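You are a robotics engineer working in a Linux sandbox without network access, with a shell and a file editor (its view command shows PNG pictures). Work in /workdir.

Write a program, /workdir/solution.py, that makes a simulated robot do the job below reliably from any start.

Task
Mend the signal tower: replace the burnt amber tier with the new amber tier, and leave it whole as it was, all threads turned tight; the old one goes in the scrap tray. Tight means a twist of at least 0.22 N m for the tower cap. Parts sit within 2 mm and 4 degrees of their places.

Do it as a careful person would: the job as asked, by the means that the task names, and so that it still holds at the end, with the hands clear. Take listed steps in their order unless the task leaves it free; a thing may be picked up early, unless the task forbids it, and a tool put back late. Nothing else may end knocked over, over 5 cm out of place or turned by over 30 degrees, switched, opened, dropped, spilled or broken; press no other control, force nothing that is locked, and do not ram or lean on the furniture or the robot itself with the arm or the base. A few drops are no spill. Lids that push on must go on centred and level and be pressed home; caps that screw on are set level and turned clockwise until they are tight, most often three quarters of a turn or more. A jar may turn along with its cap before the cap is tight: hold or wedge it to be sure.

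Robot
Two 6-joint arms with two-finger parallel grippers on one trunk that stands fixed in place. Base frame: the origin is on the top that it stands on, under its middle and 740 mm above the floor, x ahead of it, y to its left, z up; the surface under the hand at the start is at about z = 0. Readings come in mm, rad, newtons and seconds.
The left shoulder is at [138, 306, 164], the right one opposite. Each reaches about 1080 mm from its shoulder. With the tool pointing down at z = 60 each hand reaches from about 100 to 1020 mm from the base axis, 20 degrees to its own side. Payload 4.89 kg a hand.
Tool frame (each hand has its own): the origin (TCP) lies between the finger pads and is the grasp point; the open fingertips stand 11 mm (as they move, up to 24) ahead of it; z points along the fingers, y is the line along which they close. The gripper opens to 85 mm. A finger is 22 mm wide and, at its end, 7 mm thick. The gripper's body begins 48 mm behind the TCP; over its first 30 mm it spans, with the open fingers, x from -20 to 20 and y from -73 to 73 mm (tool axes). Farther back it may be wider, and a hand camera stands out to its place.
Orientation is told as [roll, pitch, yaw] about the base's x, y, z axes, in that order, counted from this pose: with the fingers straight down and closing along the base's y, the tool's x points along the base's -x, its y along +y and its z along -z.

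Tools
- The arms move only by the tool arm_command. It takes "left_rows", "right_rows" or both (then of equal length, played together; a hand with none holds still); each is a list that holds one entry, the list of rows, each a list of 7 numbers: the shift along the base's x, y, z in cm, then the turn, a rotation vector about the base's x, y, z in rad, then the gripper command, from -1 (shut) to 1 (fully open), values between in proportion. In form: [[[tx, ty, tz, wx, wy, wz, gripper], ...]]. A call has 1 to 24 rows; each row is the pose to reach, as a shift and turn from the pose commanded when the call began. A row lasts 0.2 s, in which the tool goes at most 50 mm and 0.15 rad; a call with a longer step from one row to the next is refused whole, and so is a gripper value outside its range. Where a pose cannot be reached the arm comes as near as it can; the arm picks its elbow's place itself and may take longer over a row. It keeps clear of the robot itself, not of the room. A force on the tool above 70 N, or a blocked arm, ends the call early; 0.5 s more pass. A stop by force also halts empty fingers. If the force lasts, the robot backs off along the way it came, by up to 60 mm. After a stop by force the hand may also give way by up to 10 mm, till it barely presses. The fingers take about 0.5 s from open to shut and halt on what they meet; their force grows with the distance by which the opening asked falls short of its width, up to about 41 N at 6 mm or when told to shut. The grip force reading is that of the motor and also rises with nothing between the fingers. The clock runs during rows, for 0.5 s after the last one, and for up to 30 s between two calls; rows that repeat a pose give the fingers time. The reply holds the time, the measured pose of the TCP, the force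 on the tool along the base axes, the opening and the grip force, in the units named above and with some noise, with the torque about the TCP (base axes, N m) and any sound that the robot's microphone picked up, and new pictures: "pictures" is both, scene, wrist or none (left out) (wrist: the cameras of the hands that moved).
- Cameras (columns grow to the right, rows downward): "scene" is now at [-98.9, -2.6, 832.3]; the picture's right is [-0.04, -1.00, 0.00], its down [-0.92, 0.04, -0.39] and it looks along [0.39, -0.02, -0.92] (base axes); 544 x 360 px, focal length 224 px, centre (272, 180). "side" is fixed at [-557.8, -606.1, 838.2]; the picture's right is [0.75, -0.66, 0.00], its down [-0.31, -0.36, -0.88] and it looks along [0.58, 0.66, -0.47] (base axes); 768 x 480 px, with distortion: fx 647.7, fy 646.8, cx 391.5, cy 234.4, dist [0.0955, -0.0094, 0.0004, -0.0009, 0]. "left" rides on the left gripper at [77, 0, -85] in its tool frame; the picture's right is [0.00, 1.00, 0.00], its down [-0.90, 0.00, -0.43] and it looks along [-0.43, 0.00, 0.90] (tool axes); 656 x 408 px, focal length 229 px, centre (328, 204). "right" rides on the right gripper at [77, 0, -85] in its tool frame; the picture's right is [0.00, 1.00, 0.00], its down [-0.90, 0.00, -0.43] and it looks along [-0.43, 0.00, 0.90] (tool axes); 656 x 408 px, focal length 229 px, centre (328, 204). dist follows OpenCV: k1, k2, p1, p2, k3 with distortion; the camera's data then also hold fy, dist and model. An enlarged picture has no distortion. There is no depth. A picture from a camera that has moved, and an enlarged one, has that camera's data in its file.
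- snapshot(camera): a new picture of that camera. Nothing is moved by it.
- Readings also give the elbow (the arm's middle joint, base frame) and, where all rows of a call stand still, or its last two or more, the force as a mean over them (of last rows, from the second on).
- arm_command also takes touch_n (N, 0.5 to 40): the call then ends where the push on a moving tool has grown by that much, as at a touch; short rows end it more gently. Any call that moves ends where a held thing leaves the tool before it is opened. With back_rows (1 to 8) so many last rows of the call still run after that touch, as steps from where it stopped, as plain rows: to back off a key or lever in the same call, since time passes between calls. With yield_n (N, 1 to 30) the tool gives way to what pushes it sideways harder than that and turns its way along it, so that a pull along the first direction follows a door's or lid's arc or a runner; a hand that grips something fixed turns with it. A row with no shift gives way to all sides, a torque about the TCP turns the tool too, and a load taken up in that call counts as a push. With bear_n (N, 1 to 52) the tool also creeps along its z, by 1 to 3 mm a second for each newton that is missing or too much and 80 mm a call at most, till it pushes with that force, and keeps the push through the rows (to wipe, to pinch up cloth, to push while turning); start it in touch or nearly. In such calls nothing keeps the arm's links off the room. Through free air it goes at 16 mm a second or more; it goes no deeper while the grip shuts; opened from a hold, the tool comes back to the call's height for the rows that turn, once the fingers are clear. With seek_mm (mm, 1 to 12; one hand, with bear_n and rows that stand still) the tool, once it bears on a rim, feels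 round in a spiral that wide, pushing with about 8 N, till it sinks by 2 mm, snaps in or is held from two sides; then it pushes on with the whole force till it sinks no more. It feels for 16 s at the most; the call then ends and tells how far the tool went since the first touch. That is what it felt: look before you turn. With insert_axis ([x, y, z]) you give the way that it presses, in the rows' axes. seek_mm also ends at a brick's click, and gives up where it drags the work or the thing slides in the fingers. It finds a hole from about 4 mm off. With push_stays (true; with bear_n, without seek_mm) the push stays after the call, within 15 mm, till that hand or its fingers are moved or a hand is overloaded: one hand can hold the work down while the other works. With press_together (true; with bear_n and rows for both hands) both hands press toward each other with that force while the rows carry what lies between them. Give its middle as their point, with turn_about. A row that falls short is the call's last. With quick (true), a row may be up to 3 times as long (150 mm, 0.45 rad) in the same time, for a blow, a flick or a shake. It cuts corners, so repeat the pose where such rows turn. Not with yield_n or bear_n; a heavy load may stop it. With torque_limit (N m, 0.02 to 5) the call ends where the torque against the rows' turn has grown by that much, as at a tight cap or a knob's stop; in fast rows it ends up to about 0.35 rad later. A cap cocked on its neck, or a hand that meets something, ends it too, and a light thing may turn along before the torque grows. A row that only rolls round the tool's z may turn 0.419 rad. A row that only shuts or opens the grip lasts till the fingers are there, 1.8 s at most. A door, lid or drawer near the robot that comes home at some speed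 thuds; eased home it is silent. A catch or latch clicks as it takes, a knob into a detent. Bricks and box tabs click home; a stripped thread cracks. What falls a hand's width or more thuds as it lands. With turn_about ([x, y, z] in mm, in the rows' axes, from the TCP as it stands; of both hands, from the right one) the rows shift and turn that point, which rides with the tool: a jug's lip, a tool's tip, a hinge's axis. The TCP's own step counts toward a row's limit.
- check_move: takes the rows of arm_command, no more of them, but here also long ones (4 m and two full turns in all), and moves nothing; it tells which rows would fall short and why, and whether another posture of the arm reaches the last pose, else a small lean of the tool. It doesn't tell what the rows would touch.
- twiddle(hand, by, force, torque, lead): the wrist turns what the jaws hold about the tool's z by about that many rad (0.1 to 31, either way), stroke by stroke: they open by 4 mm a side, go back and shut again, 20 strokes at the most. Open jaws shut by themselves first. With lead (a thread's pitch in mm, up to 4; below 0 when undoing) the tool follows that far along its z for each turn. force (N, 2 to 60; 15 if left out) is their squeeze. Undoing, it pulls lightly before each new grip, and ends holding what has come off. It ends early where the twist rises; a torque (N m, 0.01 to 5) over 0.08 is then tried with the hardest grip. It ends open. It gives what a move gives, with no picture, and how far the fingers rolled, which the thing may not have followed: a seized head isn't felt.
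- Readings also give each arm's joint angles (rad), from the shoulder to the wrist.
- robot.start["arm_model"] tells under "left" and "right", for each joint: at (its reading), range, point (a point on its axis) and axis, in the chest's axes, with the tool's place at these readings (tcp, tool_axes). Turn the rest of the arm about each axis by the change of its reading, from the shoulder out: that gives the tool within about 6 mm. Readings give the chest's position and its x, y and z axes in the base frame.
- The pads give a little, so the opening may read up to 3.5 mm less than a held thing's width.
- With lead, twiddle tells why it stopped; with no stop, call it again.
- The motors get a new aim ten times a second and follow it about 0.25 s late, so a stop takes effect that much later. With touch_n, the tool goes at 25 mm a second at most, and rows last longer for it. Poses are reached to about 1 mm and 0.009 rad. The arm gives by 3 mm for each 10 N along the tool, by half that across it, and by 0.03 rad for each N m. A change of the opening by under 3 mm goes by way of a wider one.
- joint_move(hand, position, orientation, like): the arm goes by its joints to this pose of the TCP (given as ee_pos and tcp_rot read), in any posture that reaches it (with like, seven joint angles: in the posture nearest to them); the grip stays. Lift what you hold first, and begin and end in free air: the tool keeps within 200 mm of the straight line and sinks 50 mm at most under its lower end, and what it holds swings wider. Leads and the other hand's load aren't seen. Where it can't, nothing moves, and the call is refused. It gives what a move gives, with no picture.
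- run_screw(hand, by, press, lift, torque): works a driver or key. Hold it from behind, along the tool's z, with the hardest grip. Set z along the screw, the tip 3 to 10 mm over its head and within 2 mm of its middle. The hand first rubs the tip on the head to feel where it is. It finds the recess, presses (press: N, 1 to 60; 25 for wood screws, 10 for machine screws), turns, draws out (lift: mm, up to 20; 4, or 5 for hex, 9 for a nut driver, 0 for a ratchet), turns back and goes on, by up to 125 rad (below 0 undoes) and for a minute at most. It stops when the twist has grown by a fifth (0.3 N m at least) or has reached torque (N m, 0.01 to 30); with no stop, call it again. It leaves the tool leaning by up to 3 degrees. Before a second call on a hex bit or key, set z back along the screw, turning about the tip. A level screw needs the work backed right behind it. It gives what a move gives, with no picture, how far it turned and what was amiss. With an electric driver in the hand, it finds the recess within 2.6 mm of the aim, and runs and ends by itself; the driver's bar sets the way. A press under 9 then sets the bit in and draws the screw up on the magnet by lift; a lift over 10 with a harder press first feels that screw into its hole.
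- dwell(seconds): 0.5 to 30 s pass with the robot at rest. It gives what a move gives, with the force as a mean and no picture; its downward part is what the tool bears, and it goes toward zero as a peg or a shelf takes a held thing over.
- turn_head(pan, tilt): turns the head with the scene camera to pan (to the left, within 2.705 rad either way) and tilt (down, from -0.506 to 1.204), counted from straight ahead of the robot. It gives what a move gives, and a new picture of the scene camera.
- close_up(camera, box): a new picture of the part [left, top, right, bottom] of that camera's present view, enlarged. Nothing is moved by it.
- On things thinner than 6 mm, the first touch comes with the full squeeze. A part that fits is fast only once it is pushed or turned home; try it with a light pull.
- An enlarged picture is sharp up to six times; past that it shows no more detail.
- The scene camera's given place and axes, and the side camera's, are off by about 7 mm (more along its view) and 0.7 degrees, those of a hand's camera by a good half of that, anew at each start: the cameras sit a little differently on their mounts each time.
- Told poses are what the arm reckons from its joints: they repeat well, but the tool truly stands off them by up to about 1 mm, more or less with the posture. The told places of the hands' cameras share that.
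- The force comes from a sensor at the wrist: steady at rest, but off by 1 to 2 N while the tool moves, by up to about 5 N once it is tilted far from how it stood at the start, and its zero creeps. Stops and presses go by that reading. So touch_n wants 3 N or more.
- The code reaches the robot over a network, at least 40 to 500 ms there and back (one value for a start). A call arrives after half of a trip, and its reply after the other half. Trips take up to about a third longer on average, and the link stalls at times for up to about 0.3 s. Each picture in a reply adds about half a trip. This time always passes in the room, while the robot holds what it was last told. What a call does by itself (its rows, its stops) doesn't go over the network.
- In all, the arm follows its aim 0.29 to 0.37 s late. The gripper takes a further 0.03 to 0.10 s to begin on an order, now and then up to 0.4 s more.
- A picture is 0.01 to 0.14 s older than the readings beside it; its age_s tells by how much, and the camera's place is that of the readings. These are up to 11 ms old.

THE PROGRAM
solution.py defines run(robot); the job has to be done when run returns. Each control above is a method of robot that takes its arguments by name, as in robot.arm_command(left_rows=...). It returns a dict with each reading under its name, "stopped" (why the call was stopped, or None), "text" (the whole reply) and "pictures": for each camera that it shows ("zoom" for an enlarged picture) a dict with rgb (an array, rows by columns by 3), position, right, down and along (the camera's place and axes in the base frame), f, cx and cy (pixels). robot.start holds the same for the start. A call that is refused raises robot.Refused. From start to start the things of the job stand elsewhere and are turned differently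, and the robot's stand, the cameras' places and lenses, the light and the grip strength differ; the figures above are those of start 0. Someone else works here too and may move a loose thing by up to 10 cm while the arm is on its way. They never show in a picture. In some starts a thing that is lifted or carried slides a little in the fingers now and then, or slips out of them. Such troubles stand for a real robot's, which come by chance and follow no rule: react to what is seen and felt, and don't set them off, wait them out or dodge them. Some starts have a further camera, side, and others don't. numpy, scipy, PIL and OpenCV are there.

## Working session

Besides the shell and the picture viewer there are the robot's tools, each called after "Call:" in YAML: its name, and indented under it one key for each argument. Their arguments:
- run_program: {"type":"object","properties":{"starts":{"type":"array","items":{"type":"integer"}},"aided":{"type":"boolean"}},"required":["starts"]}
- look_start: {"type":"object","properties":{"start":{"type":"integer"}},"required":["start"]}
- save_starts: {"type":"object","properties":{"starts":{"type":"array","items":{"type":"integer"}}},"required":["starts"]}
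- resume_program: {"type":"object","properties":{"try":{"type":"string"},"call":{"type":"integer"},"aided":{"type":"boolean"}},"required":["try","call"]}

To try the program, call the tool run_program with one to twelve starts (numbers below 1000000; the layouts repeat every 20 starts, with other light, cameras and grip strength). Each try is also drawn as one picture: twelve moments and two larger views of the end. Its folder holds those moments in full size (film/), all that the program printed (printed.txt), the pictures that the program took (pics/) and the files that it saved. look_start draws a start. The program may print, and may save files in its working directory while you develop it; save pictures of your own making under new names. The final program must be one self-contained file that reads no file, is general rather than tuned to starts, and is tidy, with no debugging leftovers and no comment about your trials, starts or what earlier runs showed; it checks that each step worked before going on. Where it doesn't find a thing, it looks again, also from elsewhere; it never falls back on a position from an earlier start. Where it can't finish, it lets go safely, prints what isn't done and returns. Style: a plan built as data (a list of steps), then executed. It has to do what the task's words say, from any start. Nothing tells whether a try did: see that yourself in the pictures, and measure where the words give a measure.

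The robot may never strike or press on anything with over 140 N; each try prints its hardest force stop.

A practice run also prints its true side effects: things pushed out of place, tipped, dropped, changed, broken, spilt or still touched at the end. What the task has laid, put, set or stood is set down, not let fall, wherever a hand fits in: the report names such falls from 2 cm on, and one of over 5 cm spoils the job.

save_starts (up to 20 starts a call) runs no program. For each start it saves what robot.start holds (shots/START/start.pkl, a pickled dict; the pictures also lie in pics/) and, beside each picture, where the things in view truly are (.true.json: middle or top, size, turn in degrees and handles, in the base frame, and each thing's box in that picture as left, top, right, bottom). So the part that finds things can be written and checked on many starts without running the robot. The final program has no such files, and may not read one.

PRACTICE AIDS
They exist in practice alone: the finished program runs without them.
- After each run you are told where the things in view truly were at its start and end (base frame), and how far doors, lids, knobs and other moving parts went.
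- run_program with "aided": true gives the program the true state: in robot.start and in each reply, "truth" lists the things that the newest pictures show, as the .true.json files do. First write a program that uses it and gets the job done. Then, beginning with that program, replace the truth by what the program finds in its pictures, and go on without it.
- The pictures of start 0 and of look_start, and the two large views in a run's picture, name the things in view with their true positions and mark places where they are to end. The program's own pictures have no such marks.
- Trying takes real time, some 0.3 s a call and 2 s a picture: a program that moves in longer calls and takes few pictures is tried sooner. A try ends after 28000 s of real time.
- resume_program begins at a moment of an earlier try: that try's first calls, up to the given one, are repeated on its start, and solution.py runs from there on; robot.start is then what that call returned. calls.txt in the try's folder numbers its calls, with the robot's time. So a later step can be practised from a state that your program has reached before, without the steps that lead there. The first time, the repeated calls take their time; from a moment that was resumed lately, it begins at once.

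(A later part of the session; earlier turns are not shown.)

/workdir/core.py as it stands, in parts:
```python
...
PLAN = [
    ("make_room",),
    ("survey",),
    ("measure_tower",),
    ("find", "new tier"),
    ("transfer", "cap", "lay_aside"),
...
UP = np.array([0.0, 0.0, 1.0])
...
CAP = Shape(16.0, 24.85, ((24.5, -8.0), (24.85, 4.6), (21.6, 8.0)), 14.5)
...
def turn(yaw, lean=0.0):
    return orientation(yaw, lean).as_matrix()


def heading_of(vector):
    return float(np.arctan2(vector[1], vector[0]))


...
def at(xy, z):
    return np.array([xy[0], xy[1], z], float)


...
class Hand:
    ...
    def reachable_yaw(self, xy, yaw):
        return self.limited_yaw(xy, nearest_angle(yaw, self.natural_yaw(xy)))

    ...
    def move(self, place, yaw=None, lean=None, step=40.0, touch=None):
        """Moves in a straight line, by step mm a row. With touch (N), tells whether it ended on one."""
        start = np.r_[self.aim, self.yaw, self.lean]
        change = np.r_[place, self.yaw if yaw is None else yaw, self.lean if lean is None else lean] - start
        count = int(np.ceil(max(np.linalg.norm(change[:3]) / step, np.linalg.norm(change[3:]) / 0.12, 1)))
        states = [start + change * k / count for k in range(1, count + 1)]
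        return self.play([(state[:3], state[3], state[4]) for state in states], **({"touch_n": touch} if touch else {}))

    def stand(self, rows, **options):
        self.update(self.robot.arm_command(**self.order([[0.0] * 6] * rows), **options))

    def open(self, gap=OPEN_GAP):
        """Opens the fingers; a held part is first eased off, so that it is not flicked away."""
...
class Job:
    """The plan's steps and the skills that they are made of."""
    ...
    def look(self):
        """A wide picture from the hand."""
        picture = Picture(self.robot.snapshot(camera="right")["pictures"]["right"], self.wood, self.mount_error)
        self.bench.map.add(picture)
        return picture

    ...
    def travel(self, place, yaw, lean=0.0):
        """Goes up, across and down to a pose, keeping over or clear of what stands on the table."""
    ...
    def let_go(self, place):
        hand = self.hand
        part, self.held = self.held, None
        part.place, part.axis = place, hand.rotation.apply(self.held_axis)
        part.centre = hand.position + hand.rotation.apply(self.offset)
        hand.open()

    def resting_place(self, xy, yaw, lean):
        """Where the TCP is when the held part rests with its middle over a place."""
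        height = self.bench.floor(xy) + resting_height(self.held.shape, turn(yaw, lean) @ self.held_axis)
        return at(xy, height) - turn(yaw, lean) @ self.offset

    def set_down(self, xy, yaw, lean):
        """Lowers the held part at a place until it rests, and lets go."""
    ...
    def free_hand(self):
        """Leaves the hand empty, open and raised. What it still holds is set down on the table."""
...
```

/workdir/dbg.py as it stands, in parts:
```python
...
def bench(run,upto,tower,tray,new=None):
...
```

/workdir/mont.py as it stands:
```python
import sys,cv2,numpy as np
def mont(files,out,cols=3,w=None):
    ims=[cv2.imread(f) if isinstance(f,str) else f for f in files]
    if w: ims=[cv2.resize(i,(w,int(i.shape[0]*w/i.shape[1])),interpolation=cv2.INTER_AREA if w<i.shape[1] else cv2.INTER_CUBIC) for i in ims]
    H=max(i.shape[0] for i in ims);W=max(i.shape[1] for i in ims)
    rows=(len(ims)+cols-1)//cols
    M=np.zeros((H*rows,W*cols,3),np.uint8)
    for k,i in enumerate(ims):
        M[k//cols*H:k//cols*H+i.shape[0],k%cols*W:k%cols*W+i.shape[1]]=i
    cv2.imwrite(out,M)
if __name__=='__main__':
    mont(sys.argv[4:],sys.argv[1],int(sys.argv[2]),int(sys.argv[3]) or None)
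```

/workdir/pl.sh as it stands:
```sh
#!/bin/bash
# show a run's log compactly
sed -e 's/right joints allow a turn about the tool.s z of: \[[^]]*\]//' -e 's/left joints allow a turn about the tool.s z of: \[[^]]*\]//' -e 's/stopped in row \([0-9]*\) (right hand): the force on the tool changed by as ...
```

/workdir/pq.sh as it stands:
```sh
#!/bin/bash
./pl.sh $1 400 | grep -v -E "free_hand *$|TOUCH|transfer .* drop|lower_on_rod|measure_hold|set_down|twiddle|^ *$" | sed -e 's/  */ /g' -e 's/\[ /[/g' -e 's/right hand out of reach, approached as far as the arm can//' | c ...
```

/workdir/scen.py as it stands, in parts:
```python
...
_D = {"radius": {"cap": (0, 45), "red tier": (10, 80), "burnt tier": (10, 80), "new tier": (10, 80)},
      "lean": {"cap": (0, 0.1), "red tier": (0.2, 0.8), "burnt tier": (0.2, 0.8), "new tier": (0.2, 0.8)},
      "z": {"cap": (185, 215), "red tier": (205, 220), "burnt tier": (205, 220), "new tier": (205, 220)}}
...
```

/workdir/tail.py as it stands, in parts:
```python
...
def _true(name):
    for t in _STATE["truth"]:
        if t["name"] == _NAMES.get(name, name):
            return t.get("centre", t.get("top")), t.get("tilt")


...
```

Call:
run_program:
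  starts: [1,13,4]
  aided: true

```text
start 1: the program ran to its end; ended at 1105 s after 421 calls; force stops 0; side effects: st burnt was dropped, not set down; picture: runs/024_start1/film.png
truly, at the start (base frame, mm): green tier middle [275.0, 0.0, 55.0], turned -90.0 degrees; new amber tier middle [248.0, 193.0, 21.0], turned 41.0 degrees; red tier middle [275.0, 0.0, 127.0], turned -90.0 degrees; tower cap middle [275.0, 0.0, 156.0], turned -90.0 degrees; burnt amber tier middle [275.0, 0.0, 91.0], turned -90.0 degrees; scrap tray top [280.0, -250.0, 4.0], turned -90.0 degrees; leaflet middle [531.0, 243.0, 133.0], turned -71.0 degrees
truly, at the end (base frame, mm): green tier middle [275.0, 0.0, 55.0], turned -90.0 degrees; new amber tier middle [275.0, 0.0, 91.0], turned 41.0 degrees; red tier middle [275.0, 0.0, 127.0], turned -90.0 degrees; tower cap middle [275.0, 0.0, 156.0], turned 173.0 degrees; burnt amber tier middle [277.0, -253.0, 25.0], turned 1.0 degrees; scrap tray top [277.0, -253.0, 4.0], turned -89.0 degrees; scrap tray middle [277.0, -253.0, 18.0], turned -89.0 degrees
at64(0.0), 0.0] 49.600
  [349 t866] measure_hold red tier -> None ('off', array([  0.2,  -0.5, -21.9]), 'lean 0.00', 'at', array([320.1,  -5.4, 189.3]), ([320.0, -5.0, 190.0], 0))
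  [350 t870] lower_on_rod red tier 127.000 0.000
      #353 arm_command [274.5  -0.1 148.4] F [0.4, -0.7, 0.9] gap 48.4 stopped in row 13 (right hand): the force on the tool changed by as much as was asked; the commanded pose now lies on the row's line, as far along as the tool got
  [358 t889] on_tower red tier -> Match([274.8  -0.5 126.8] ax [ -0.  -0. 100.] ov 0.94 sup 1.73) ([275.0, 0.0, 127.0], 0)
[358 t889] transfer cap drop
  [363 t897] sight cap [375.1  90.1] -> True (array([375.3,  90.1,   8.1]), array([  0.,   0., 100.]), 'z 100 yaw 0.00', ([375.0, 91.0, 8.0], 0))
  [364 t897] grasp cap [array([375.3,  90.1,  23. ]), np.float64(0.0), 0.0] 49.700
      #373 arm_command [277.7   4.5 183.8] F [0.8, -0.7, 0.3] gap 69.9 heard: thud
  [374 t923] free_hand 
=== DROPPED cap r 6 z 184 lean -0.05 -> ([389.0, 178.0, 8.0], 0) radial 212
[377 t927] transfer cap screw_on
  [380 t933] on_tower cap -> None ([389.0, 178.0, 8.0], 0)
  [387 t944] sight cap [388.8 176.6] -> True (array([388.5, 177.8,   7.8]), array([  0.,   0., 100.]), 'z 100 yaw 0.00', ([389.0, 178.0, 8.0], 0))
  [388 t944] grasp cap [array([388.5, 177.8,  23. ]), np.float64(0.0), 0.0] 49.700
  [395 t961] measure_hold cap -> None ('off', array([ -0.6,  -0.2, -14.4]), 'lean 0.00', 'at', array([319.6,  -4.6, 177. ]), ([320.0, -4.0, 177.0], 0))
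  [396 t964] lower_on_rod cap 159.000 0.000
      #397 arm_command [275.7  -0.2 173.7] F [0.5, -0.5, 0.8] gap 49.6 stopped in row 20 (right hand): the force on the tool changed by as much as was asked; the commanded pose now lies on the row's line, as far along as the tool got
      #402 twiddle [275.   -0.1 172. ] F [0.7, -0.4, -0.3] gap 73.1 fingers rolled: 15.882 | strokes: 6
      #403 twiddle [275.3  -0.2 172.4] F [0.6, -0.8, -0.1] gap 73.1 fingers rolled: 1.78 | strokes: 3 | stopped: the twist at the wrist rose to the torque asked for
  [412 t1088] prove_twist cap -> 0.466 
  [417 t1096] on_tower cap -> Match([275.   -0.5 156. ] ax [ -0.   0. 100.] ov 0.97 sup 0.88) ([275.0, 0.0, 156.0], 0)
The cap bears a twist of 0.47 N m.
[417 t1096] inspect 
  [420 t1102] lies_in_tray burnt tier -> True (Tray(centre=array([ 276.2, -253.1]), heading=np.float64(1.5888103395599775)), ([277.0, -253.0, 25.0], 0))
The tower is mended and the burnt tier is in the scrap tray.
end 421 1104.8 short 9

start 13: the program ran to its end; ended at 955 s after 385 calls; force stops 0; side effects: st burnt was dropped, not set down; picture: runs/024_start13/film.png
truly, at the start (base frame, mm): green tier middle [325.0, 0.0, 55.0], turned -90.0 degrees; new amber tier middle [430.0, -2.0, 21.0], turned 86.0 degrees; red tier middle [325.0, 0.0, 127.0], turned -90.0 degrees; tower cap middle [325.0, 0.0, 156.0], turned -90.0 degrees; burnt amber tier middle [325.0, 0.0, 91.0], turned -90.0 degrees; scrap tray top [330.0, -250.0, 4.0], turned -90.0 degrees; leaflet middle [598.0, 267.0, 133.0], turned -85.0 degrees
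truly, at the end (base frame, mm): green tier middle [325.0, 0.0, 55.0], turned -90.0 degrees; new amber tier middle [325.0, 0.0, 91.0], turned 41.0 degrees; red tier middle [325.0, 0.0, 127.0], turned -90.0 degrees; tower cap middle [325.0, 0.0, 156.0], turned -99.0 degrees; burnt amber tier middle [310.0, -207.0, 28.0], turned 91.0 degrees; scrap tray top [319.0, -251.0, 4.0], turned -95.0 degrees; scrap tray middle [319.0, -251.0, 18.0], turned -95.0 degrees
er [239.8 105.3] -> True (array([239.6, 105.1,  20.9]), array([  0.,   0., 100.]), 'z 100 yaw 0.00', ([240.0, 105.0, 21.0], 0))
  [316 t730] grasp red tier [array([239.6, 105.1,  42.4]), np.float64(0.0), 0.0] 49.600
  [322 t743] measure_hold red tier -> None ('off', array([  0.1,  -0. , -22.1]), 'lean 0.00', 'at', array([370. ,  -0.9, 189. ]), ([371.0, -1.0, 189.0], 0))
  [323 t746] lower_on_rod red tier 127.000 0.000
      #326 arm_command [324.5  -0.  148.9] F [-0.4, -0.2, 0.3] gap 48.4 stopped in row 14 (right hand): the force on the tool changed by as much as was asked; the commanded pose now lies on the row's line, as far along as the tool got
  [330 t763] on_tower red tier -> Match([324.6  -0.3 126.7] ax [ -0.   0. 100.] ov 0.94 sup 1.72) ([325.0, 0.0, 127.0], 0)
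[330 t763] transfer cap drop
  [335 t770] sight cap [360.4 130.1] -> True (array([360. , 129.8,   8.3]), array([  0.,   0., 100.]), 'z 100 yaw 0.00', ([361.0, 130.0, 8.0], 0))
  [336 t770] grasp cap [array([360. , 129.8,  23. ]), np.float64(0.0), 0.0] 49.700
  [346 t793] free_hand 
=== DROPPED cap r 1 z 185 lean 0.00 -> ([325.0, 0.0, 159.0], 0) radial 1
[349 t797] transfer cap screw_on
  [352 t802] on_tower cap -> Match([324.4  -0.2 158.7] ax [ -1.   0. 100.] ov 0.97 sup 0.79) ([325.0, 0.0, 159.0], 0)
  [352 t802] grasp cap ([324.4  -0.2 173.2], 0.000, 0.000) 49.700
  [359 t815] measure_hold cap -> None ('off', array([ -0.5,  -0.5, -14.8]), 'lean 0.00', 'at', array([369.1,  -1.4, 176.1]), ([370.0, -1.0, 176.0], 0))
  [360 t818] lower_on_rod cap 159.000 0.000
      #361 arm_command [324.6  -0.1 174.2] F [0.4, -0.4, 0.4] gap 50.0 stopped in row 19 (right hand): the force on the tool changed by as much as was asked; the commanded pose now lies on the row's line, as far along as the tool got
      #366 twiddle [324.7  -0.2 173.6] F [0.7, -1.1, -0.4] gap 74.0 fingers rolled: 16.057 | strokes: 6
      #367 twiddle [324.6   0.3 174. ] F [0.5, -0.9, -1.1] gap 74.0 fingers rolled: 1.414 | strokes: 3 | stopped: the twist at the wrist rose to the torque asked for
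  [376 t940] prove_twist cap -> 0.396 
  [381 t948] on_tower cap -> Match([324.4  -0.2 155.8] ax [ -0.   0. 100.] ov 0.97 sup 0.90) ([325.0, 0.0, 156.0], 0)
The cap bears a twist of 0.40 N m.
[381 t948] inspect 
  [384 t952] lies_in_tray burnt tier -> True (Tray(centre=array([ 317.8, -251.5]), heading=np.float64(1.480868034685646)), ([310.0, -207.0, 28.0], 90))
The tower is mended and the burnt tier is in the scrap tray.
end 385 955.0 short 0

start 4: the program ran to its end; ended at 616 s after 306 calls; force stops 0; side effects: none; picture: runs/024_start4/film.png
truly, at the start (base frame, mm): green tier middle [225.0, 100.0, 55.0], turned -90.0 degrees; new amber tier middle [8.0, 255.0, 21.0], turned 149.0 degrees; red tier middle [225.0, 100.0, 127.0], turned -90.0 degrees; tower cap middle [225.0, 100.0, 156.0], turned -90.0 degrees; burnt amber tier middle [225.0, 100.0, 91.0], turned -90.0 degrees; scrap tray top [230.0, -150.0, 4.0], turned -90.0 degrees; leaflet middle [537.0, 288.0, 133.0], turned -91.0 degrees; parts bin middle [550.0, 690.0, 63.0], turned -92.0 degrees
truly, at the end (base frame, mm): green tier middle [225.0, 100.0, 55.0], turned -90.0 degrees; new amber tier middle [8.0, 255.0, 21.0], turned 149.0 degrees; red tier middle [225.0, 100.0, 127.0], turned -90.0 degrees; tower cap middle [642.0, 307.0, 25.0], turned -83.0 degrees; burnt amber tier middle [225.0, 100.0, 91.0], turned -90.0 degrees; scrap tray top [230.0, -150.0, 4.0], turned -90.0 degrees
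an 0.00 -> ([202.0, 296.0, 8.0], 0) radial 197
[43 t183] transfer cap drop
  [45 t185] on_tower cap -> None ([202.0, 296.0, 8.0], 0)
  [53 t196] sight cap [201.3 294.7] -> True (array([201.8, 295.8,   8. ]), array([  0.,   0., 100.]), 'z 100 yaw -0.00', ([202.0, 296.0, 8.0], 0))
  [54 t196] grasp cap [array([201.8, 295.8,  23. ]), np.float64(0.0), 0.0] 49.700
      #63 arm_command [220.9  98.8 190.2] F [0.8, -0.4, 0.1] gap 69.9 heard: thud
  [64 t218] free_hand 
=== DROPPED cap r 4 z 190 lean 0.04 -> ([74.0, 20.0, 8.0], 0) radial 171
[67 t221] transfer cap drop
  [70 t227] on_tower cap -> None ([74.0, 20.0, 8.0], 0)
  [83 t250] sight cap [67.5 17.8] -> True (array([74.3, 19.9,  6.9]), array([  0.,   0., 100.]), 'z 100 yaw 3.40', ([74.0, 20.0, 8.0], 0))
  [84 t250] grasp cap [array([74.3, 19.9, 23. ]), np.float64(3.402185307179586), 0.0] 49.700
      #93 arm_command [231.8 101.2 195.6] F [0.6, 0.0, -0.1] gap 69.7 heard: thud
  [94 t276] free_hand 
=== DROPPED cap r 7 z 195 lean 0.04 -> ([642.0, 307.0, 25.0], 90) radial 466
[97 t279] transfer cap drop
  [100 t284] on_tower cap -> None ([642.0, 307.0, 25.0], 90)
Trouble with the cap: the cap is nowhere to be seen.
  [122 t319] free_hand 
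  [126 t326] on_tower cap -> None ([642.0, 307.0, 25.0], 90)
Trouble with the cap: the cap is nowhere to be seen.
  [148 t361] free_hand 
  [152 t368] on_tower cap -> None ([642.0, 307.0, 25.0], 90)
Trouble with the cap: the cap is nowhere to be seen.
  [174 t403] free_hand 
  [178 t410] on_tower cap -> None ([642.0, 307.0, 25.0], 90)
Trouble with the cap: the cap is nowhere to be seen.
  [200 t445] free_hand 
  [204 t451] on_tower cap -> None ([642.0, 307.0, 25.0], 90)
Trouble with the cap: the cap is nowhere to be seen.
  [226 t486] free_hand 
  [230 t493] on_tower cap -> None ([642.0, 307.0, 25.0], 90)
Trouble with the cap: the cap is nowhere to be seen.
  [252 t528] free_hand 
  [256 t535] on_tower cap -> None ([642.0, 307.0, 25.0], 90)
Trouble with the cap: the cap is nowhere to be seen.
  [278 t570] free_hand 
  [282 t577] on_tower cap -> None ([642.0, 307.0, 25.0], 90)
Trouble with the cap: the cap is nowhere to be seen.
  [304 t612] free_hand 
Stopped: the cap could not be dealt with.
Not done: transfer cap drop; transfer cap lay_aside; transfer red tier lay_aside; transfer burnt tier drop_in_tray; transfer burnt tier scrap; transfer new tier stack; transfer red tier stack; transfer cap drop; transfer cap screw_on; inspect.
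[305 t614] free_hand 
end 306 615.6 short 0
```

View /workdir/runs/024_start4/film.png

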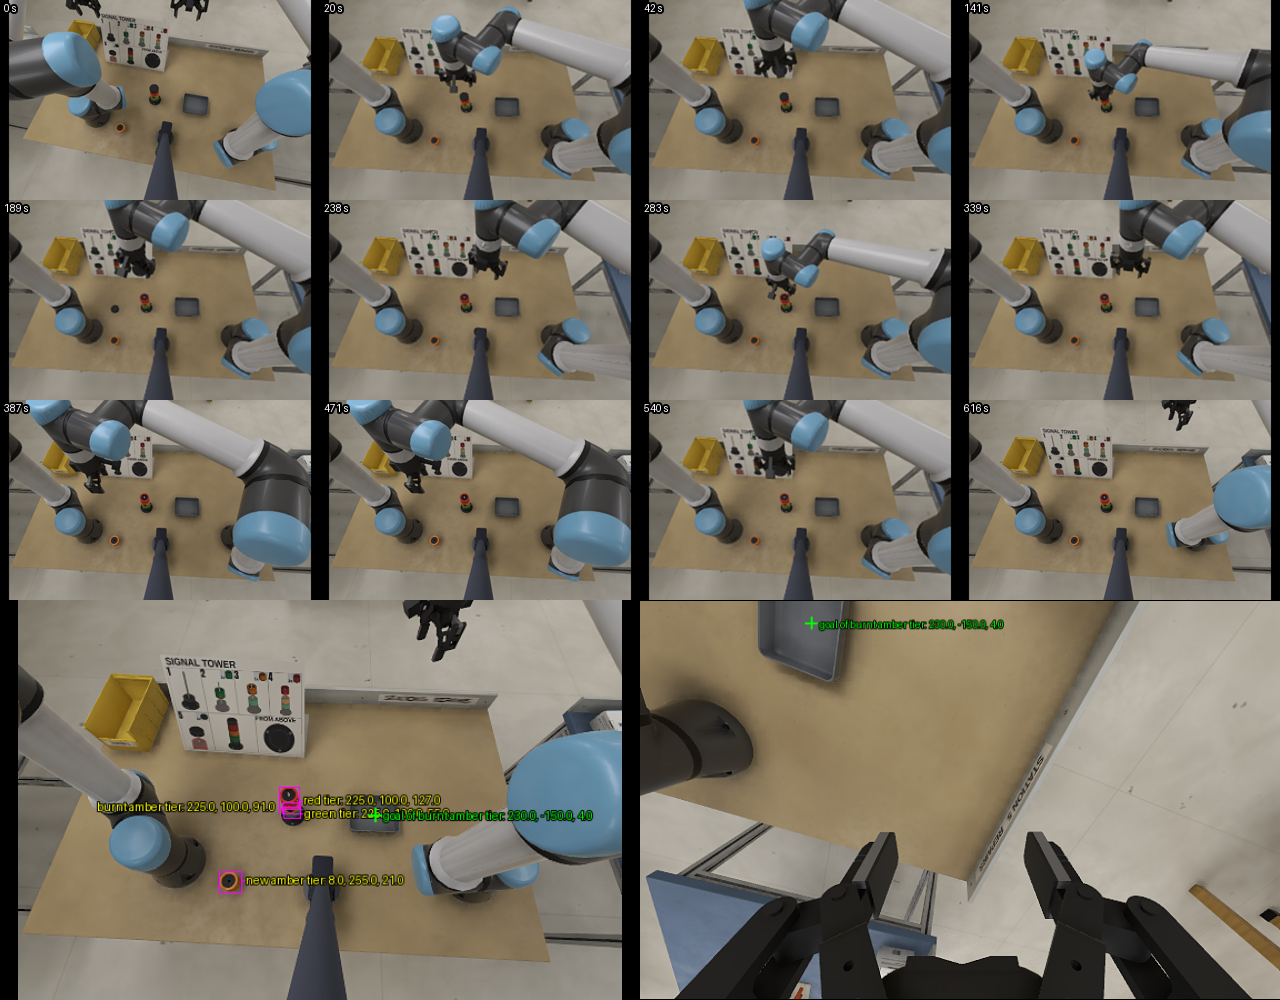

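```bash
cd /workdir && for s in 1 13; do echo ==== $s; ./pq.sh 024_start$s 200 | awk '/DROPPED over tray/{f=1} /transfer new tier/{exit} f' | head -40; done;  ./pq.sh 024_start1 200 | grep -E "DROPPED|Trouble|grasp cap"
```

```text
==== 1
=== DROPPED over tray ([306.0, -239.0, 29.0], 90)
[221 t573] transfer burnt tier scrap
 [231 t591] sight burnt tier [314.9 -243.4] -> True ([307. , -239.2, 28.1]), [100., 7., 0.]), 'z 100 yaw -0.00', ([306.0, -239.0, 29.0], 90))
 [232 t591] turn_over burnt tier -> False 
 [233 t591] fetch burnt tier [[307. , -239.2, 30.1]), (0.06572498028054241), 0.0]
 [234 t596] grasp burnt tier [[307. , -239.2, 30.1]), (0.06572498028054241), 0.0]
 [254 t645] sight burnt tier [520.6 -269.4] -> True ([510.1, -277.1, 24.4]), [-49., 87., 0.]), 'z 100 yaw -0.00', ([510.0, -276.0, 25.0], 90))
 [257 t651] grasp burnt tier ([507.8 -273.1 26.8], 2.088, 0.960) 49.600
Trouble with the burnt tier: the part slipped out of the fingers.
 [276 t702] sight burnt tier [498.2 -255. ] -> True ([497.1, -254.7, 23.9]), [-48., 88., 0.]), 'z 100 yaw -0.00', ([497.0, -254.0, 24.0], 90))
 [279 t707] grasp burnt tier ([494.9 -250.8 26.8], 2.076, 0.960) 49.600
 [293 t747] turn_over burnt tier -> True 
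 [298 t758] sight burnt tier [497.3 -254.8] -> True ([497.7, -255.9, 20.6]), [0., 0., 100.]), 'z 100 yaw 0.00', ([498.0, -255.0, 21.0], 0))
 [299 t758] grasp burnt tier [[497.7, -255.9, 42.1]), (0.0), 0.0] 49.600
 [316 t795] lies_in_tray burnt tier -> True (Tray(centre=[276.8, -252.9]), heading=(1.593543985642512)), ([277.0, -253.0, 25.0], 0))
==== 13
=== DROPPED over tray ([310.0, -207.0, 28.0], 90)
[219 t545] transfer burnt tier scrap
 [229 t560] sight burnt tier [309.9 -211.1] -> False ([311.2, -289.8, 184.3]), [29., 0., 96.]), 'z 185 yaw 0.00', ([310.0, -207.0, 28.0], 90))
 [238 t581] sight burnt tier [300.7 -206.9] -> False ([311.2, -289.8, 184.3]), [29., 0., 96.]), 'z 185 yaw 0.78', ([310.0, -207.0, 28.0], 90))
 [249 t602] sight burnt tier [311.2 -204.9] -> False ([311.2, -289.8, 184.3]), [29., 0., 96.]), 'z 185 yaw -0.79', ([310.0, -207.0, 28.0], 90))
 [257 t618] sight burnt tier [301.6 -205.6] -> True ([303.3, -206.9, 28.9]), [100., 2., 0.]), 'z 185 yaw -1.57', ([310.0, -207.0, 28.0], 90))
 [258 t618] turn_over burnt tier -> False 
Trouble with the burnt tier: there is no room for the fingers round the burnt tier.
 [265 t633] sight burnt tier [303.3 -206.9] -> False ([303.3, -206.9, 28.9]), [100., 2., 0.]), 'z 185 yaw 1.57', ([310.0, -207.0, 28.0], 90))
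Trouble with the burnt tier: the burnt tier is nowhere to be seen.
 [290 t681] lies_in_tray burnt tier -> True (Tray(centre=[318.4, -251.5]), heading=(1.4826804489654994)), ([310.0, -207.0, 28.0], 90))
=== DROPPED cap r 4 z 188 lean 0.01 -> ([468.0, 11.0, 8.0], 0) radial 193
 [47 t190] grasp cap [[467.8, 10.5, 23. ]), (0.2617993877991496), 0.0] 49.700
=== DROPPED cap r 1 z 190 lean -0.00 -> ([275.0, 0.0, 159.0], 0) radial 1
 [63 t227] grasp cap ([275.1 -0.6 173.4], 0.000, 0.000) 49.700
=== DROPPED cap r 8 z 197 lean 0.04 -> ([357.0, -89.0, 25.0], 90) radial 120
 [92 t281] grasp cap [[356.9, -89.1, 26.7]), (2.292888319282465), 0.0]
 [119 t344] grasp cap [[522.9, -272.9, 26.5]), (-1.1918910488801462), 0.0]
 [145 t404] grasp cap [[483.8, -196. , 23. ]), (0.0), 0.0] 49.700
=== DROPPED cap r 8 z 196 lean 0.04 -> ([74.0, -5.0, 8.0], 0) radial 201
 [174 t465] grasp cap [[74.5, -5.2, 23. ]), (3.141592653589793), 0.0] 49.700
=== DROPPED over tray ([306.0, -239.0, 29.0], 90)
Trouble with the burnt tier: the part slipped out of the fingers.
 [364 t897] grasp cap [[375.3, 90.1, 23. ]), (0.0), 0.0] 49.700
=== DROPPED cap r 6 z 184 lean -0.05 -> ([389.0, 178.0, 8.0], 0) radial 212
 [388 t944] grasp cap [[388.5, 177.8, 23. ]), (0.0), 0.0] 49.700
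```

```bash
cd /workdir && cat > d4.py <<'EOF'
SEED = 4


def _beside_tray(self, part):
    """Lets a part go right against the tray's outer wall."""
    t = self.bench.tray
    long = turn(t.heading)[:2, 0]
    long = long * np.sign(long @ (self.bench.tower - t.centre))
    gap = 25 if part.shape is CAP else 26
    xy = t.centre + long * (75 + gap) + np.array([_D["rng"].uniform(-25, 25), 0])
    yaw = self.hand.reachable_yaw(xy, heading_of(long))
    rest = self.resting_place(xy, yaw, 0.0)
    self.travel(rest + 70 * UP, yaw)
    self.hand.move(rest + 2 * UP, yaw, 0.0, step=5)
    self.hand.move(rest + 1 * UP - at(long, 0) * (7 if part.shape is CAP else 1), yaw, 0.0, step=2)
    self.let_go("lost")
    self.free_hand()
    self.look()
    print("=== BESIDE tray", part.name, _true(part.name), _true("scrap tray"))


def _inside_wall(self, part):
    t = self.bench.tray
    xy = t.centre + turn(t.heading)[:2, 1] * 30 * _D["rng"].choice([-1, 1])
    self.set_down(xy, self.hand.reachable_yaw(xy, t.yaw()), 0.0)
    part.place = "lost"
    self.free_hand()
    self.look()
    print("=== INSIDE wall", part.name, _true(part.name), _true("scrap tray"))


def _shove_tray(self):
    t, hand = self.bench.tray, self.hand
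    xy = t.centre + np.array([0, -73.0])
    self.travel(at(xy, 100), 0.0)
    hand.open(30.0)
    hand.move(at(xy, 38), step=10)
    hand.gap = 0.0
    hand.stand(4)
    hand.move(at(xy + [85, -45], 38), step=10)
    hand.open(30.0)
    hand.move(at(hand.aim, 220), step=20)
    hand.open()
    self.look()
    print("=== SHOVED tray", _true("scrap tray"))


Job.beside_tray, Job.inside_wall, Job.shove_tray = _beside_tray, _inside_wall, _shove_tray
PLAN[4:] = [("transfer", "cap", "beside_tray"), PLAN[4], ("transfer", "red tier", "beside_tray"), PLAN[5],
            ("transfer", "burnt tier", "inside_wall"), ("transfer", "burnt tier", "lay_aside"), ("shove_tray",)] + PLAN[6:]
EOF
cat core.py tail.py scen.py d4.py > solution.py; python -c "import solution"
```

```text
(no output)
```

Call:
run_program:
  starts: [1,6]
  aided: true

```text
start 1: the program ran to its end; ended at 784 s after 267 calls; force stops 0; side effects: st scrap was pushed out of place; picture: runs/025_start1/film.png
truly, at the start (base frame, mm): green tier middle [275.0, 0.0, 55.0], turned -90.0 degrees; new amber tier middle [248.0, 193.0, 21.0], turned 41.0 degrees; red tier middle [275.0, 0.0, 127.0], turned -90.0 degrees; tower cap middle [275.0, 0.0, 156.0], turned -90.0 degrees; burnt amber tier middle [275.0, 0.0, 91.0], turned -90.0 degrees; scrap tray top [280.0, -250.0, 4.0], turned -90.0 degrees; leaflet middle [531.0, 243.0, 133.0], turned -71.0 degrees
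truly, at the end (base frame, mm): green tier middle [275.0, 0.0, 55.0], turned -90.0 degrees; new amber tier middle [275.0, 0.0, 91.0], turned 41.0 degrees; red tier middle [275.0, 0.0, 127.0], turned 90.0 degrees; tower cap middle [275.0, 0.0, 156.0], turned 54.0 degrees; burnt amber tier middle [366.0, -288.0, 25.0], turned -89.0 degrees; scrap tray top [365.0, -288.0, 4.0], turned -89.0 degrees; scrap tray middle [365.0, -288.0, 18.0], turned -89.0 degrees
0.7,  42.2]), np.float64(0.0), 0.0] 49.600
Trouble with the red tier: the fingers did not close on the part.
  [197 t547] free_hand 
  [203 t559] sight red tier [385.1 -80.7] -> False (array([385.1, -80.7,  20.7]), array([  0.,   0., 100.]), 'z 100 yaw 0.79', ([461.0, -88.0, 21.0], 0))
  [211 t574] sight red tier [463.9 -91.7] -> True (array([461.5, -88.4,  21.1]), array([  0.,   0., 100.]), 'z 100 yaw 0.00', ([461.0, -88.0, 21.0], 0))
  [212 t574] grasp red tier [array([461.5, -88.4,  42.6]), np.float64(0.0), 0.0] 49.600
  [219 t592] measure_hold red tier -> None ('off', array([ -0. ,  -0.5, -22.3]), 'lean 0.00', 'at', array([319.9,  -4.8, 188.7]), ([320.0, -4.0, 189.0], 0))
  [220 t595] lower_on_rod red tier 127.000 0.000
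      #223 arm_command [275.1   0.1 148.6] F [-0.1, -0.1, 0.5] gap 48.4 stopped in row 14 (right hand): the force on the tool changed by as much as was asked; the commanded pose now lies on the row's line, as far along as the tool got
  [228 t614] on_tower red tier -> Match([274.8  -0.4 127. ] ax [  0.   0. 100.] ov 0.94 sup 1.73) ([275.0, 0.0, 127.0], 0)
[228 t614] transfer cap screw_on
  [233 t622] sight cap [375.   90.2] -> True (array([375.5,  89.6,   8. ]), array([  0.,   0., 100.]), 'z 100 yaw 0.00', ([375.0, 90.0, 8.0], 0))
  [234 t622] grasp cap [array([375.5,  89.6,  23. ]), np.float64(0.0), 0.0] 49.700
  [241 t638] measure_hold cap -> None ('off', array([  0.1,  -0.6, -12.2]), 'lean 0.00', 'at', array([320. ,  -4.6, 179.2]), ([320.0, -4.0, 179.0], 0))
  [242 t642] lower_on_rod cap 159.000 0.000
      #243 arm_command [274.9  -0.  171.5] F [0.5, -0.8, 0.4] gap 49.6 stopped in row 18 (right hand): the force on the tool changed by as much as was asked; the commanded pose now lies on the row's line, as far along as the tool got
      #248 twiddle [274.9  -0.2 173.4] F [0.4, -0.5, 0.6] gap 73.7 fingers rolled: 15.882 | strokes: 6
      #249 twiddle [275.    0.  173.3] F [0.4, -0.5, -0.3] gap 73.1 fingers rolled: 1.763 | strokes: 3 | stopped: the twist at the wrist rose to the torque asked for
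  [258 t767] prove_twist cap -> 0.516 
  [263 t775] on_tower cap -> Match([275.1  -0.5 156.1] ax [ -0.   0. 100.] ov 0.97 sup 0.89) ([275.0, 0.0, 156.0], 0)
The cap bears a twist of 0.52 N m.
[263 t775] inspect 
  [266 t780] lies_in_tray burnt tier -> True (Tray(centre=array([ 365.1, -287.9]), heading=np.float64(1.5719655506109045)), ([366.0, -288.0, 25.0], 0))
The tower is mended and the burnt tier is in the scrap tray.
end 267 783.3 short 0

start 6: the program ran to its end; ended at 593 s after 295 calls; force stops 0; side effects: none; picture: runs/025_start6/film.png
truly, at the start (base frame, mm): green tier middle [325.0, 150.0, 55.0], turned -90.0 degrees; new amber tier middle [280.0, 45.0, 21.0], turned -57.0 degrees; red tier middle [325.0, 150.0, 127.0], turned -90.0 degrees; tower cap middle [325.0, 150.0, 156.0], turned -90.0 degrees; burnt amber tier middle [325.0, 150.0, 91.0], turned -90.0 degrees; scrap tray top [330.0, -100.0, 4.0], turned -90.0 degrees; leaflet middle [596.0, 384.0, 133.0], turned -81.0 degrees
truly, at the end (base frame, mm): green tier middle [325.0, 150.0, 55.0], turned -90.0 degrees; new amber tier middle [280.0, 45.0, 21.0], turned -57.0 degrees; red tier middle [221.0, 235.0, 21.0], turned -90.0 degrees; tower cap middle [441.0, 80.0, 8.0], turned 106.0 degrees; burnt amber tier middle [356.0, -136.0, 29.0], turned -178.0 degrees; scrap tray top [330.0, -105.0, 4.0], turned -90.0 degrees
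7.3] 0.001 0.000
      #102 arm_command [355.6 -96.7  52.7] F [0.5, 0.3, 1.4] gap 48.4 stopped in row 8 (right hand): the force on the tool changed by as much as was asked; the commanded pose now lies on the row's line, as far along as the tool got
  [105 t298] free_hand 
=== INSIDE wall burnt tier ([356.0, -97.0, 25.0], 0) ([330.0, -104.0, 4.0], None)
[107 t301] transfer burnt tier lay_aside
  [115 t311] sight burnt tier [ 359.2 -106.6] -> True (array([356.3, -97.4,  25.1]), array([  0.,   0., 100.]), 'z 100 yaw 0.00', ([356.0, -97.0, 25.0], 0))
  [116 t311] grasp burnt tier [array([356.3, -97.4,  46.6]), np.float64(0.0), 0.0] 49.600
  [120 t319] set_down [205. 110.] 0.000 0.000
      #121 arm_command [356.4 -97.7 219.6] F [0.5, 0.7, 0.4] gap 0.0 heard: thud | stopped in row 7 (right hand): the held thing left the tool; the commanded pose is now the measured one
Trouble with the burnt tier: the part slipped out of the fingers.
  [121 t322] free_hand 
  [131 t334] sight burnt tier [ 359.3 -151.5] -> False (array([356.4, -97.7, 198.3]), array([  0.,  -0., 100.]), 'z 185 yaw 0.00', ([356.0, -136.0, 29.0], 90))
  [140 t352] sight burnt tier [ 354.5 -147.8] -> False (array([356.4, -97.7, 198.3]), array([  0.,  -0., 100.]), 'z 185 yaw 0.79', ([356.0, -136.0, 29.0], 90))
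  [149 t369] sight burnt tier [ 372.6 -150.5] -> False (array([356.4, -97.7, 198.3]), array([  0.,  -0., 100.]), 'z 185 yaw -0.78', ([356.0, -136.0, 29.0], 90))
  [157 t381] sight burnt tier [ 357.1 -145.1] -> False (array([356.4, -97.7, 198.3]), array([  0.,  -0., 100.]), 'z 185 yaw -1.57', ([356.0, -136.0, 29.0], 90))
Trouble with the burnt tier: the burnt tier is nowhere to be seen.
  [164 t394] free_hand 
Trouble with the burnt tier: the burnt tier is nowhere to be seen.
  [185 t425] free_hand 
Trouble with the burnt tier: the burnt tier is nowhere to be seen.
  [206 t456] free_hand 
Trouble with the burnt tier: the burnt tier is nowhere to be seen.
  [227 t488] free_hand 
Trouble with the burnt tier: the burnt tier is nowhere to be seen.
  [249 t522] free_hand 
Trouble with the burnt tier: the burnt tier is nowhere to be seen.
  [271 t556] free_hand 
Trouble with the burnt tier: the burnt tier is nowhere to be seen.
  [293 t590] free_hand 
Stopped: the burnt tier could not be dealt with.
Not done: transfer burnt tier lay_aside; shove_tray; transfer burnt tier scrap; transfer new tier stack; transfer red tier stack; transfer cap screw_on; inspect.
[294 t592] free_hand 
end 295 593.2 short 0
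```

```bash
cd /workdir && ./pq.sh 025_start1 190 | sed -n 4,48p; echo; ./pq.sh 025_start6 190 | sed -n 4,26p; ls runs/025_start6/pics | grep png | tr '\n' ' '
```

```text
[20 t50] transfer cap beside_tray
=== BESIDE tray cap ([267.0, -149.0, 8.0], 0) ([280.0, -250.0, 4.0], None)
[35 t176] transfer cap lay_aside
 [43 t192] sight cap [266.5 -146.4] -> True ([266.6, -149.2, 8. ]), [0., 0., 100.]), 'z 100 yaw 1.57', ([267.0, -149.0, 8.0], 0))
 [44 t192] grasp cap [[266.6, -149.2, 23. ]), (1.568999999999999), 0.0] 49.700
[56 t225] transfer red tier beside_tray
 [59 t233] grasp red tier ([275. -0.5 148.5], 0.000, 0.000) 49.600
=== BESIDE tray red tier ([269.0, -142.0, 21.0], 0) ([280.0, -250.0, 4.0], None)
[70 t262] transfer red tier lay_aside
 [78 t279] sight red tier [268.3 -146.5] -> True ([268.6, -142.5, 20.9]), [0., 0., 100.]), 'z 100 yaw -1.57', ([269.0, -142.0, 21.0], 0))
 [79 t279] grasp red tier [[268.6, -142.5, 42.4]), (-1.572), 0.0] 49.600
[91 t310] transfer burnt tier inside_wall
 [94 t316] grasp burnt tier ([275. -0.5 112.5], 0.000, 0.000) 49.600
=== INSIDE wall burnt tier ([308.0, -242.0, 25.0], 0) ([280.0, -250.0, 4.0], None)
[107 t351] transfer burnt tier lay_aside
 [115 t364] sight burnt tier [312.2 -248.8] -> True ([308. , -242.5, 24.9]), [0., 0., 100.]), 'z 100 yaw 0.00', ([308.0, -242.0, 25.0], 0))
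 [116 t364] grasp burnt tier [[308. , -242.5, 46.4]), (0.0), 0.0] 49.600
=== SHOVED tray ([365.0, -288.0, 4.0], None)
[139 t422] transfer burnt tier scrap
 [143 t430] sight burnt tier [205.1 105.2] -> True ([205.1, 104.7, 21. ]), [0., 0., 100.]), 'z 100 yaw 0.26', ([205.0, 105.0, 21.0], 0))
 [144 t430] grasp burnt tier [[205.1, 104.7, 42.5]), (0.258), 0.0] 49.600
 [167 t480] lies_in_tray burnt tier -> True (Tray(centre=[365.3, -288. ]), heading=(1.5749708346644133)), ([366.0, -288.0, 25.0], 0))
[167 t480] transfer new tier stack
 [171 t487] sight new tier [250.4 194.7] -> True ([247.7, 192.6, 20.9]), [0., 0., 100.]), 'z 100 yaw 0.00', ([248.0, 193.0, 21.0], 0))
 [172 t487] grasp new tier [[247.7, 192.6, 42.4]), (0.0), 0.0] 49.600
 [188 t529] on_tower new tier -> Match([274.4 -0.6 91.2] ax [0. -0. 100.] ov 0.88 sup 1.58) ([275.0, 0.0, 91.0], 0)
[188 t529] transfer red tier stack
 [193 t537] sight red tier [385.2 -80.1] -> True ([385.1, -80.7, 20.7]), [0., 0., 100.]), 'z 100 yaw -0.00', ([385.0, -80.0, 21.0], 0))
 [194 t537] grasp red tier [[385.1, -80.7, 42.2]), (0.0), 0.0] 49.600
Trouble with the red tier: the fingers did not close on the part.
 [203 t559] sight red tier [385.1 -80.7] -> False ([385.1, -80.7, 20.7]), [0., 0., 100.]), 'z 100 yaw 0.79', ([461.0, -88.0, 21.0], 0))
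 [211 t574] sight red tier [463.9 -91.7] -> True ([461.5, -88.4, 21.1]), [0., 0., 100.]), 'z 100 yaw 0.00', ([461.0, -88.0, 21.0], 0))
 [212 t574] grasp red tier [[461.5, -88.4, 42.6]), (0.0), 0.0] 49.600
 [228 t614] on_tower red tier -> Match([274.8 -0.4 127. ] ax [0. 0. 100.] ov 0.94 sup 1.73) ([275.0, 0.0, 127.0], 0)
[228 t614] transfer cap screw_on
 [233 t622] sight cap [375. 90.2] -> True ([375.5, 89.6, 8. ]), [0., 0., 100.]), 'z 100 yaw 0.00', ([375.0, 90.0, 8.0], 0))
 [234 t622] grasp cap [[375.5, 89.6, 23. ]), (0.0), 0.0] 49.700
 [258 t767] prove_twist cap -> 0.516 
 [263 t775] on_tower cap -> Match([275.1 -0.5 156.1] ax [-0. 0. 100.] ov 0.97 sup 0.89) ([275.0, 0.0, 156.0], 0)
The cap bears a twist of 0.52 N m.
[263 t775] inspect 
 [266 t780] lies_in_tray burnt tier -> True (Tray(centre=[365.1, -287.9]), heading=(1.5719655506109045)), ([366.0, -288.0, 25.0], 0))
The tower is mended and the burnt tier is in the scrap tray.
end 267 783.3 short 0

[20 t41] transfer cap beside_tray
=== BESIDE tray cap ([315.0, -4.0, 8.0], 0) ([330.0, -101.0, 4.0], None)
[35 t158] transfer cap lay_aside
 [43 t172] sight cap [315.7 -0.8] -> True ([314.9, -3.6, 8. ]), [0., 0., 100.]), 'z 100 yaw 1.57', ([315.0, -4.0, 8.0], 0))
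 [44 t172] grasp cap [[314.9, -3.6, 23. ]), (1.5707963267948966), 0.0] 49.700
[56 t197] transfer red tier beside_tray
 [59 t203] grasp red tier ([324.6 150. 148.5], 0.000, 0.000) 49.600
=== BESIDE tray red tier ([319.0, 2.0, 21.0], 0) ([330.0, -104.0, 4.0], None)
[70 t228] transfer red tier lay_aside
 [78 t241] sight red tier [319.5 -2.2] -> True ([318.8, 1.9, 21.7]), [0., 0., 100.]), 'z 100 yaw 1.57', ([319.0, 2.0, 21.0], 0))
 [79 t241] grasp red tier [[318.8, 1.9, 43.2]), (1.5707963267948966), 0.0] 49.600
[91 t266] transfer burnt tier inside_wall
 [94 t271] grasp burnt tier ([324.6 150. 112.5], 0.000, 0.000) 49.600
=== INSIDE wall burnt tier ([356.0, -97.0, 25.0], 0) ([330.0, -104.0, 4.0], None)
[107 t301] transfer burnt tier lay_aside
 [115 t311] sight burnt tier [359.2 -106.6] -> True ([356.3, -97.4, 25.1]), [0., 0., 100.]), 'z 100 yaw 0.00', ([356.0, -97.0, 25.0], 0))
 [116 t311] grasp burnt tier [[356.3, -97.4, 46.6]), (0.0), 0.0] 49.600
 #121 arm_command [356.4 -97.7 219.6] F [0.5, 0.7, 0.4] gap 0.0 heard: thud | stopped in row 7 (right hand): the held thing left the tool; the commanded pose is now the measured one
Trouble with the burnt tier: the part slipped out of the fingers.
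 [131 t334] sight burnt tier [359.3 -151.5] -> False ([356.4, -97.7, 198.3]), [0., -0., 100.]), 'z 185 yaw 0.00', ([356.0, -136.0, 29.0], 90))
 [140 t352] sight burnt tier [354.5 -147.8] -> False ([356.4, -97.7, 198.3]), [0., -0., 100.]), 'z 185 yaw 0.79', ([356.0, -136.0, 29.0], 90))
 [149 t369] sight burnt tier [372.6 -150.5] -> False ([356.4, -97.7, 198.3]), [0., -0., 100.]), 'z 185 yaw -0.78', ([356.0, -136.0, 29.0], 90))
 [157 t381] sight burnt tier [357.1 -145.1] -> False ([356.4, -97.7, 198.3]), [0., -0., 100.]), 'z 185 yaw -1.57', ([356.0, -136.0, 29.0], 90))
000_left.png 000_right.png 000_scene.png 000_side.png 006_scene.png 009_right.png 011_zoom.png 014_zoom.png 016_zoom.png 019_zoom.png 025_right.png 045_right.png 050_right.png 054_zoom.png 086_right.png 091_right.png 095_zoom.png 128_right.png 132_right.png 137_zoom.png 150_right.png 154_zoom.png 160_right.png 164_zoom.png 168_right.png 169_scene.png 173_zoom.png 177_right.png 182_zoom.png 186_right.png 189_right.png 193_right.png 198_right.png 201_right.png 202_scene.png 205_right.png 208_right.png 211_right.png 215_right.png 220_right.png 223_right.png 224_scene.png 227_right.png 230_right.png 233_right.png 237_right.png 242_right.png 245_right.png 246_scene.png 249_right.png 252_right.png 255_right.png 259_right.png 264_right.png 267_right.png 268_scene.png 271_right.png 274_right.png 278_right.png 282_right.png 287_right.png 290_right.png 291_scene.png 294_right.png 297_right.png 301_right.png 305_right.png 309_right.png 313_right.png 314_scene.png 317_right.png 320_right.png 324_right.png 
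```

```bash
cd /workdir && R=runs/025_start6/pics; python mont.py m.png 3 520 $R/132_right.png $R/137_zoom.png $R/154_zoom.png $R/164_zoom.png $R/173_zoom.png $R/182_zoom.png
```

```text
(no output)
```

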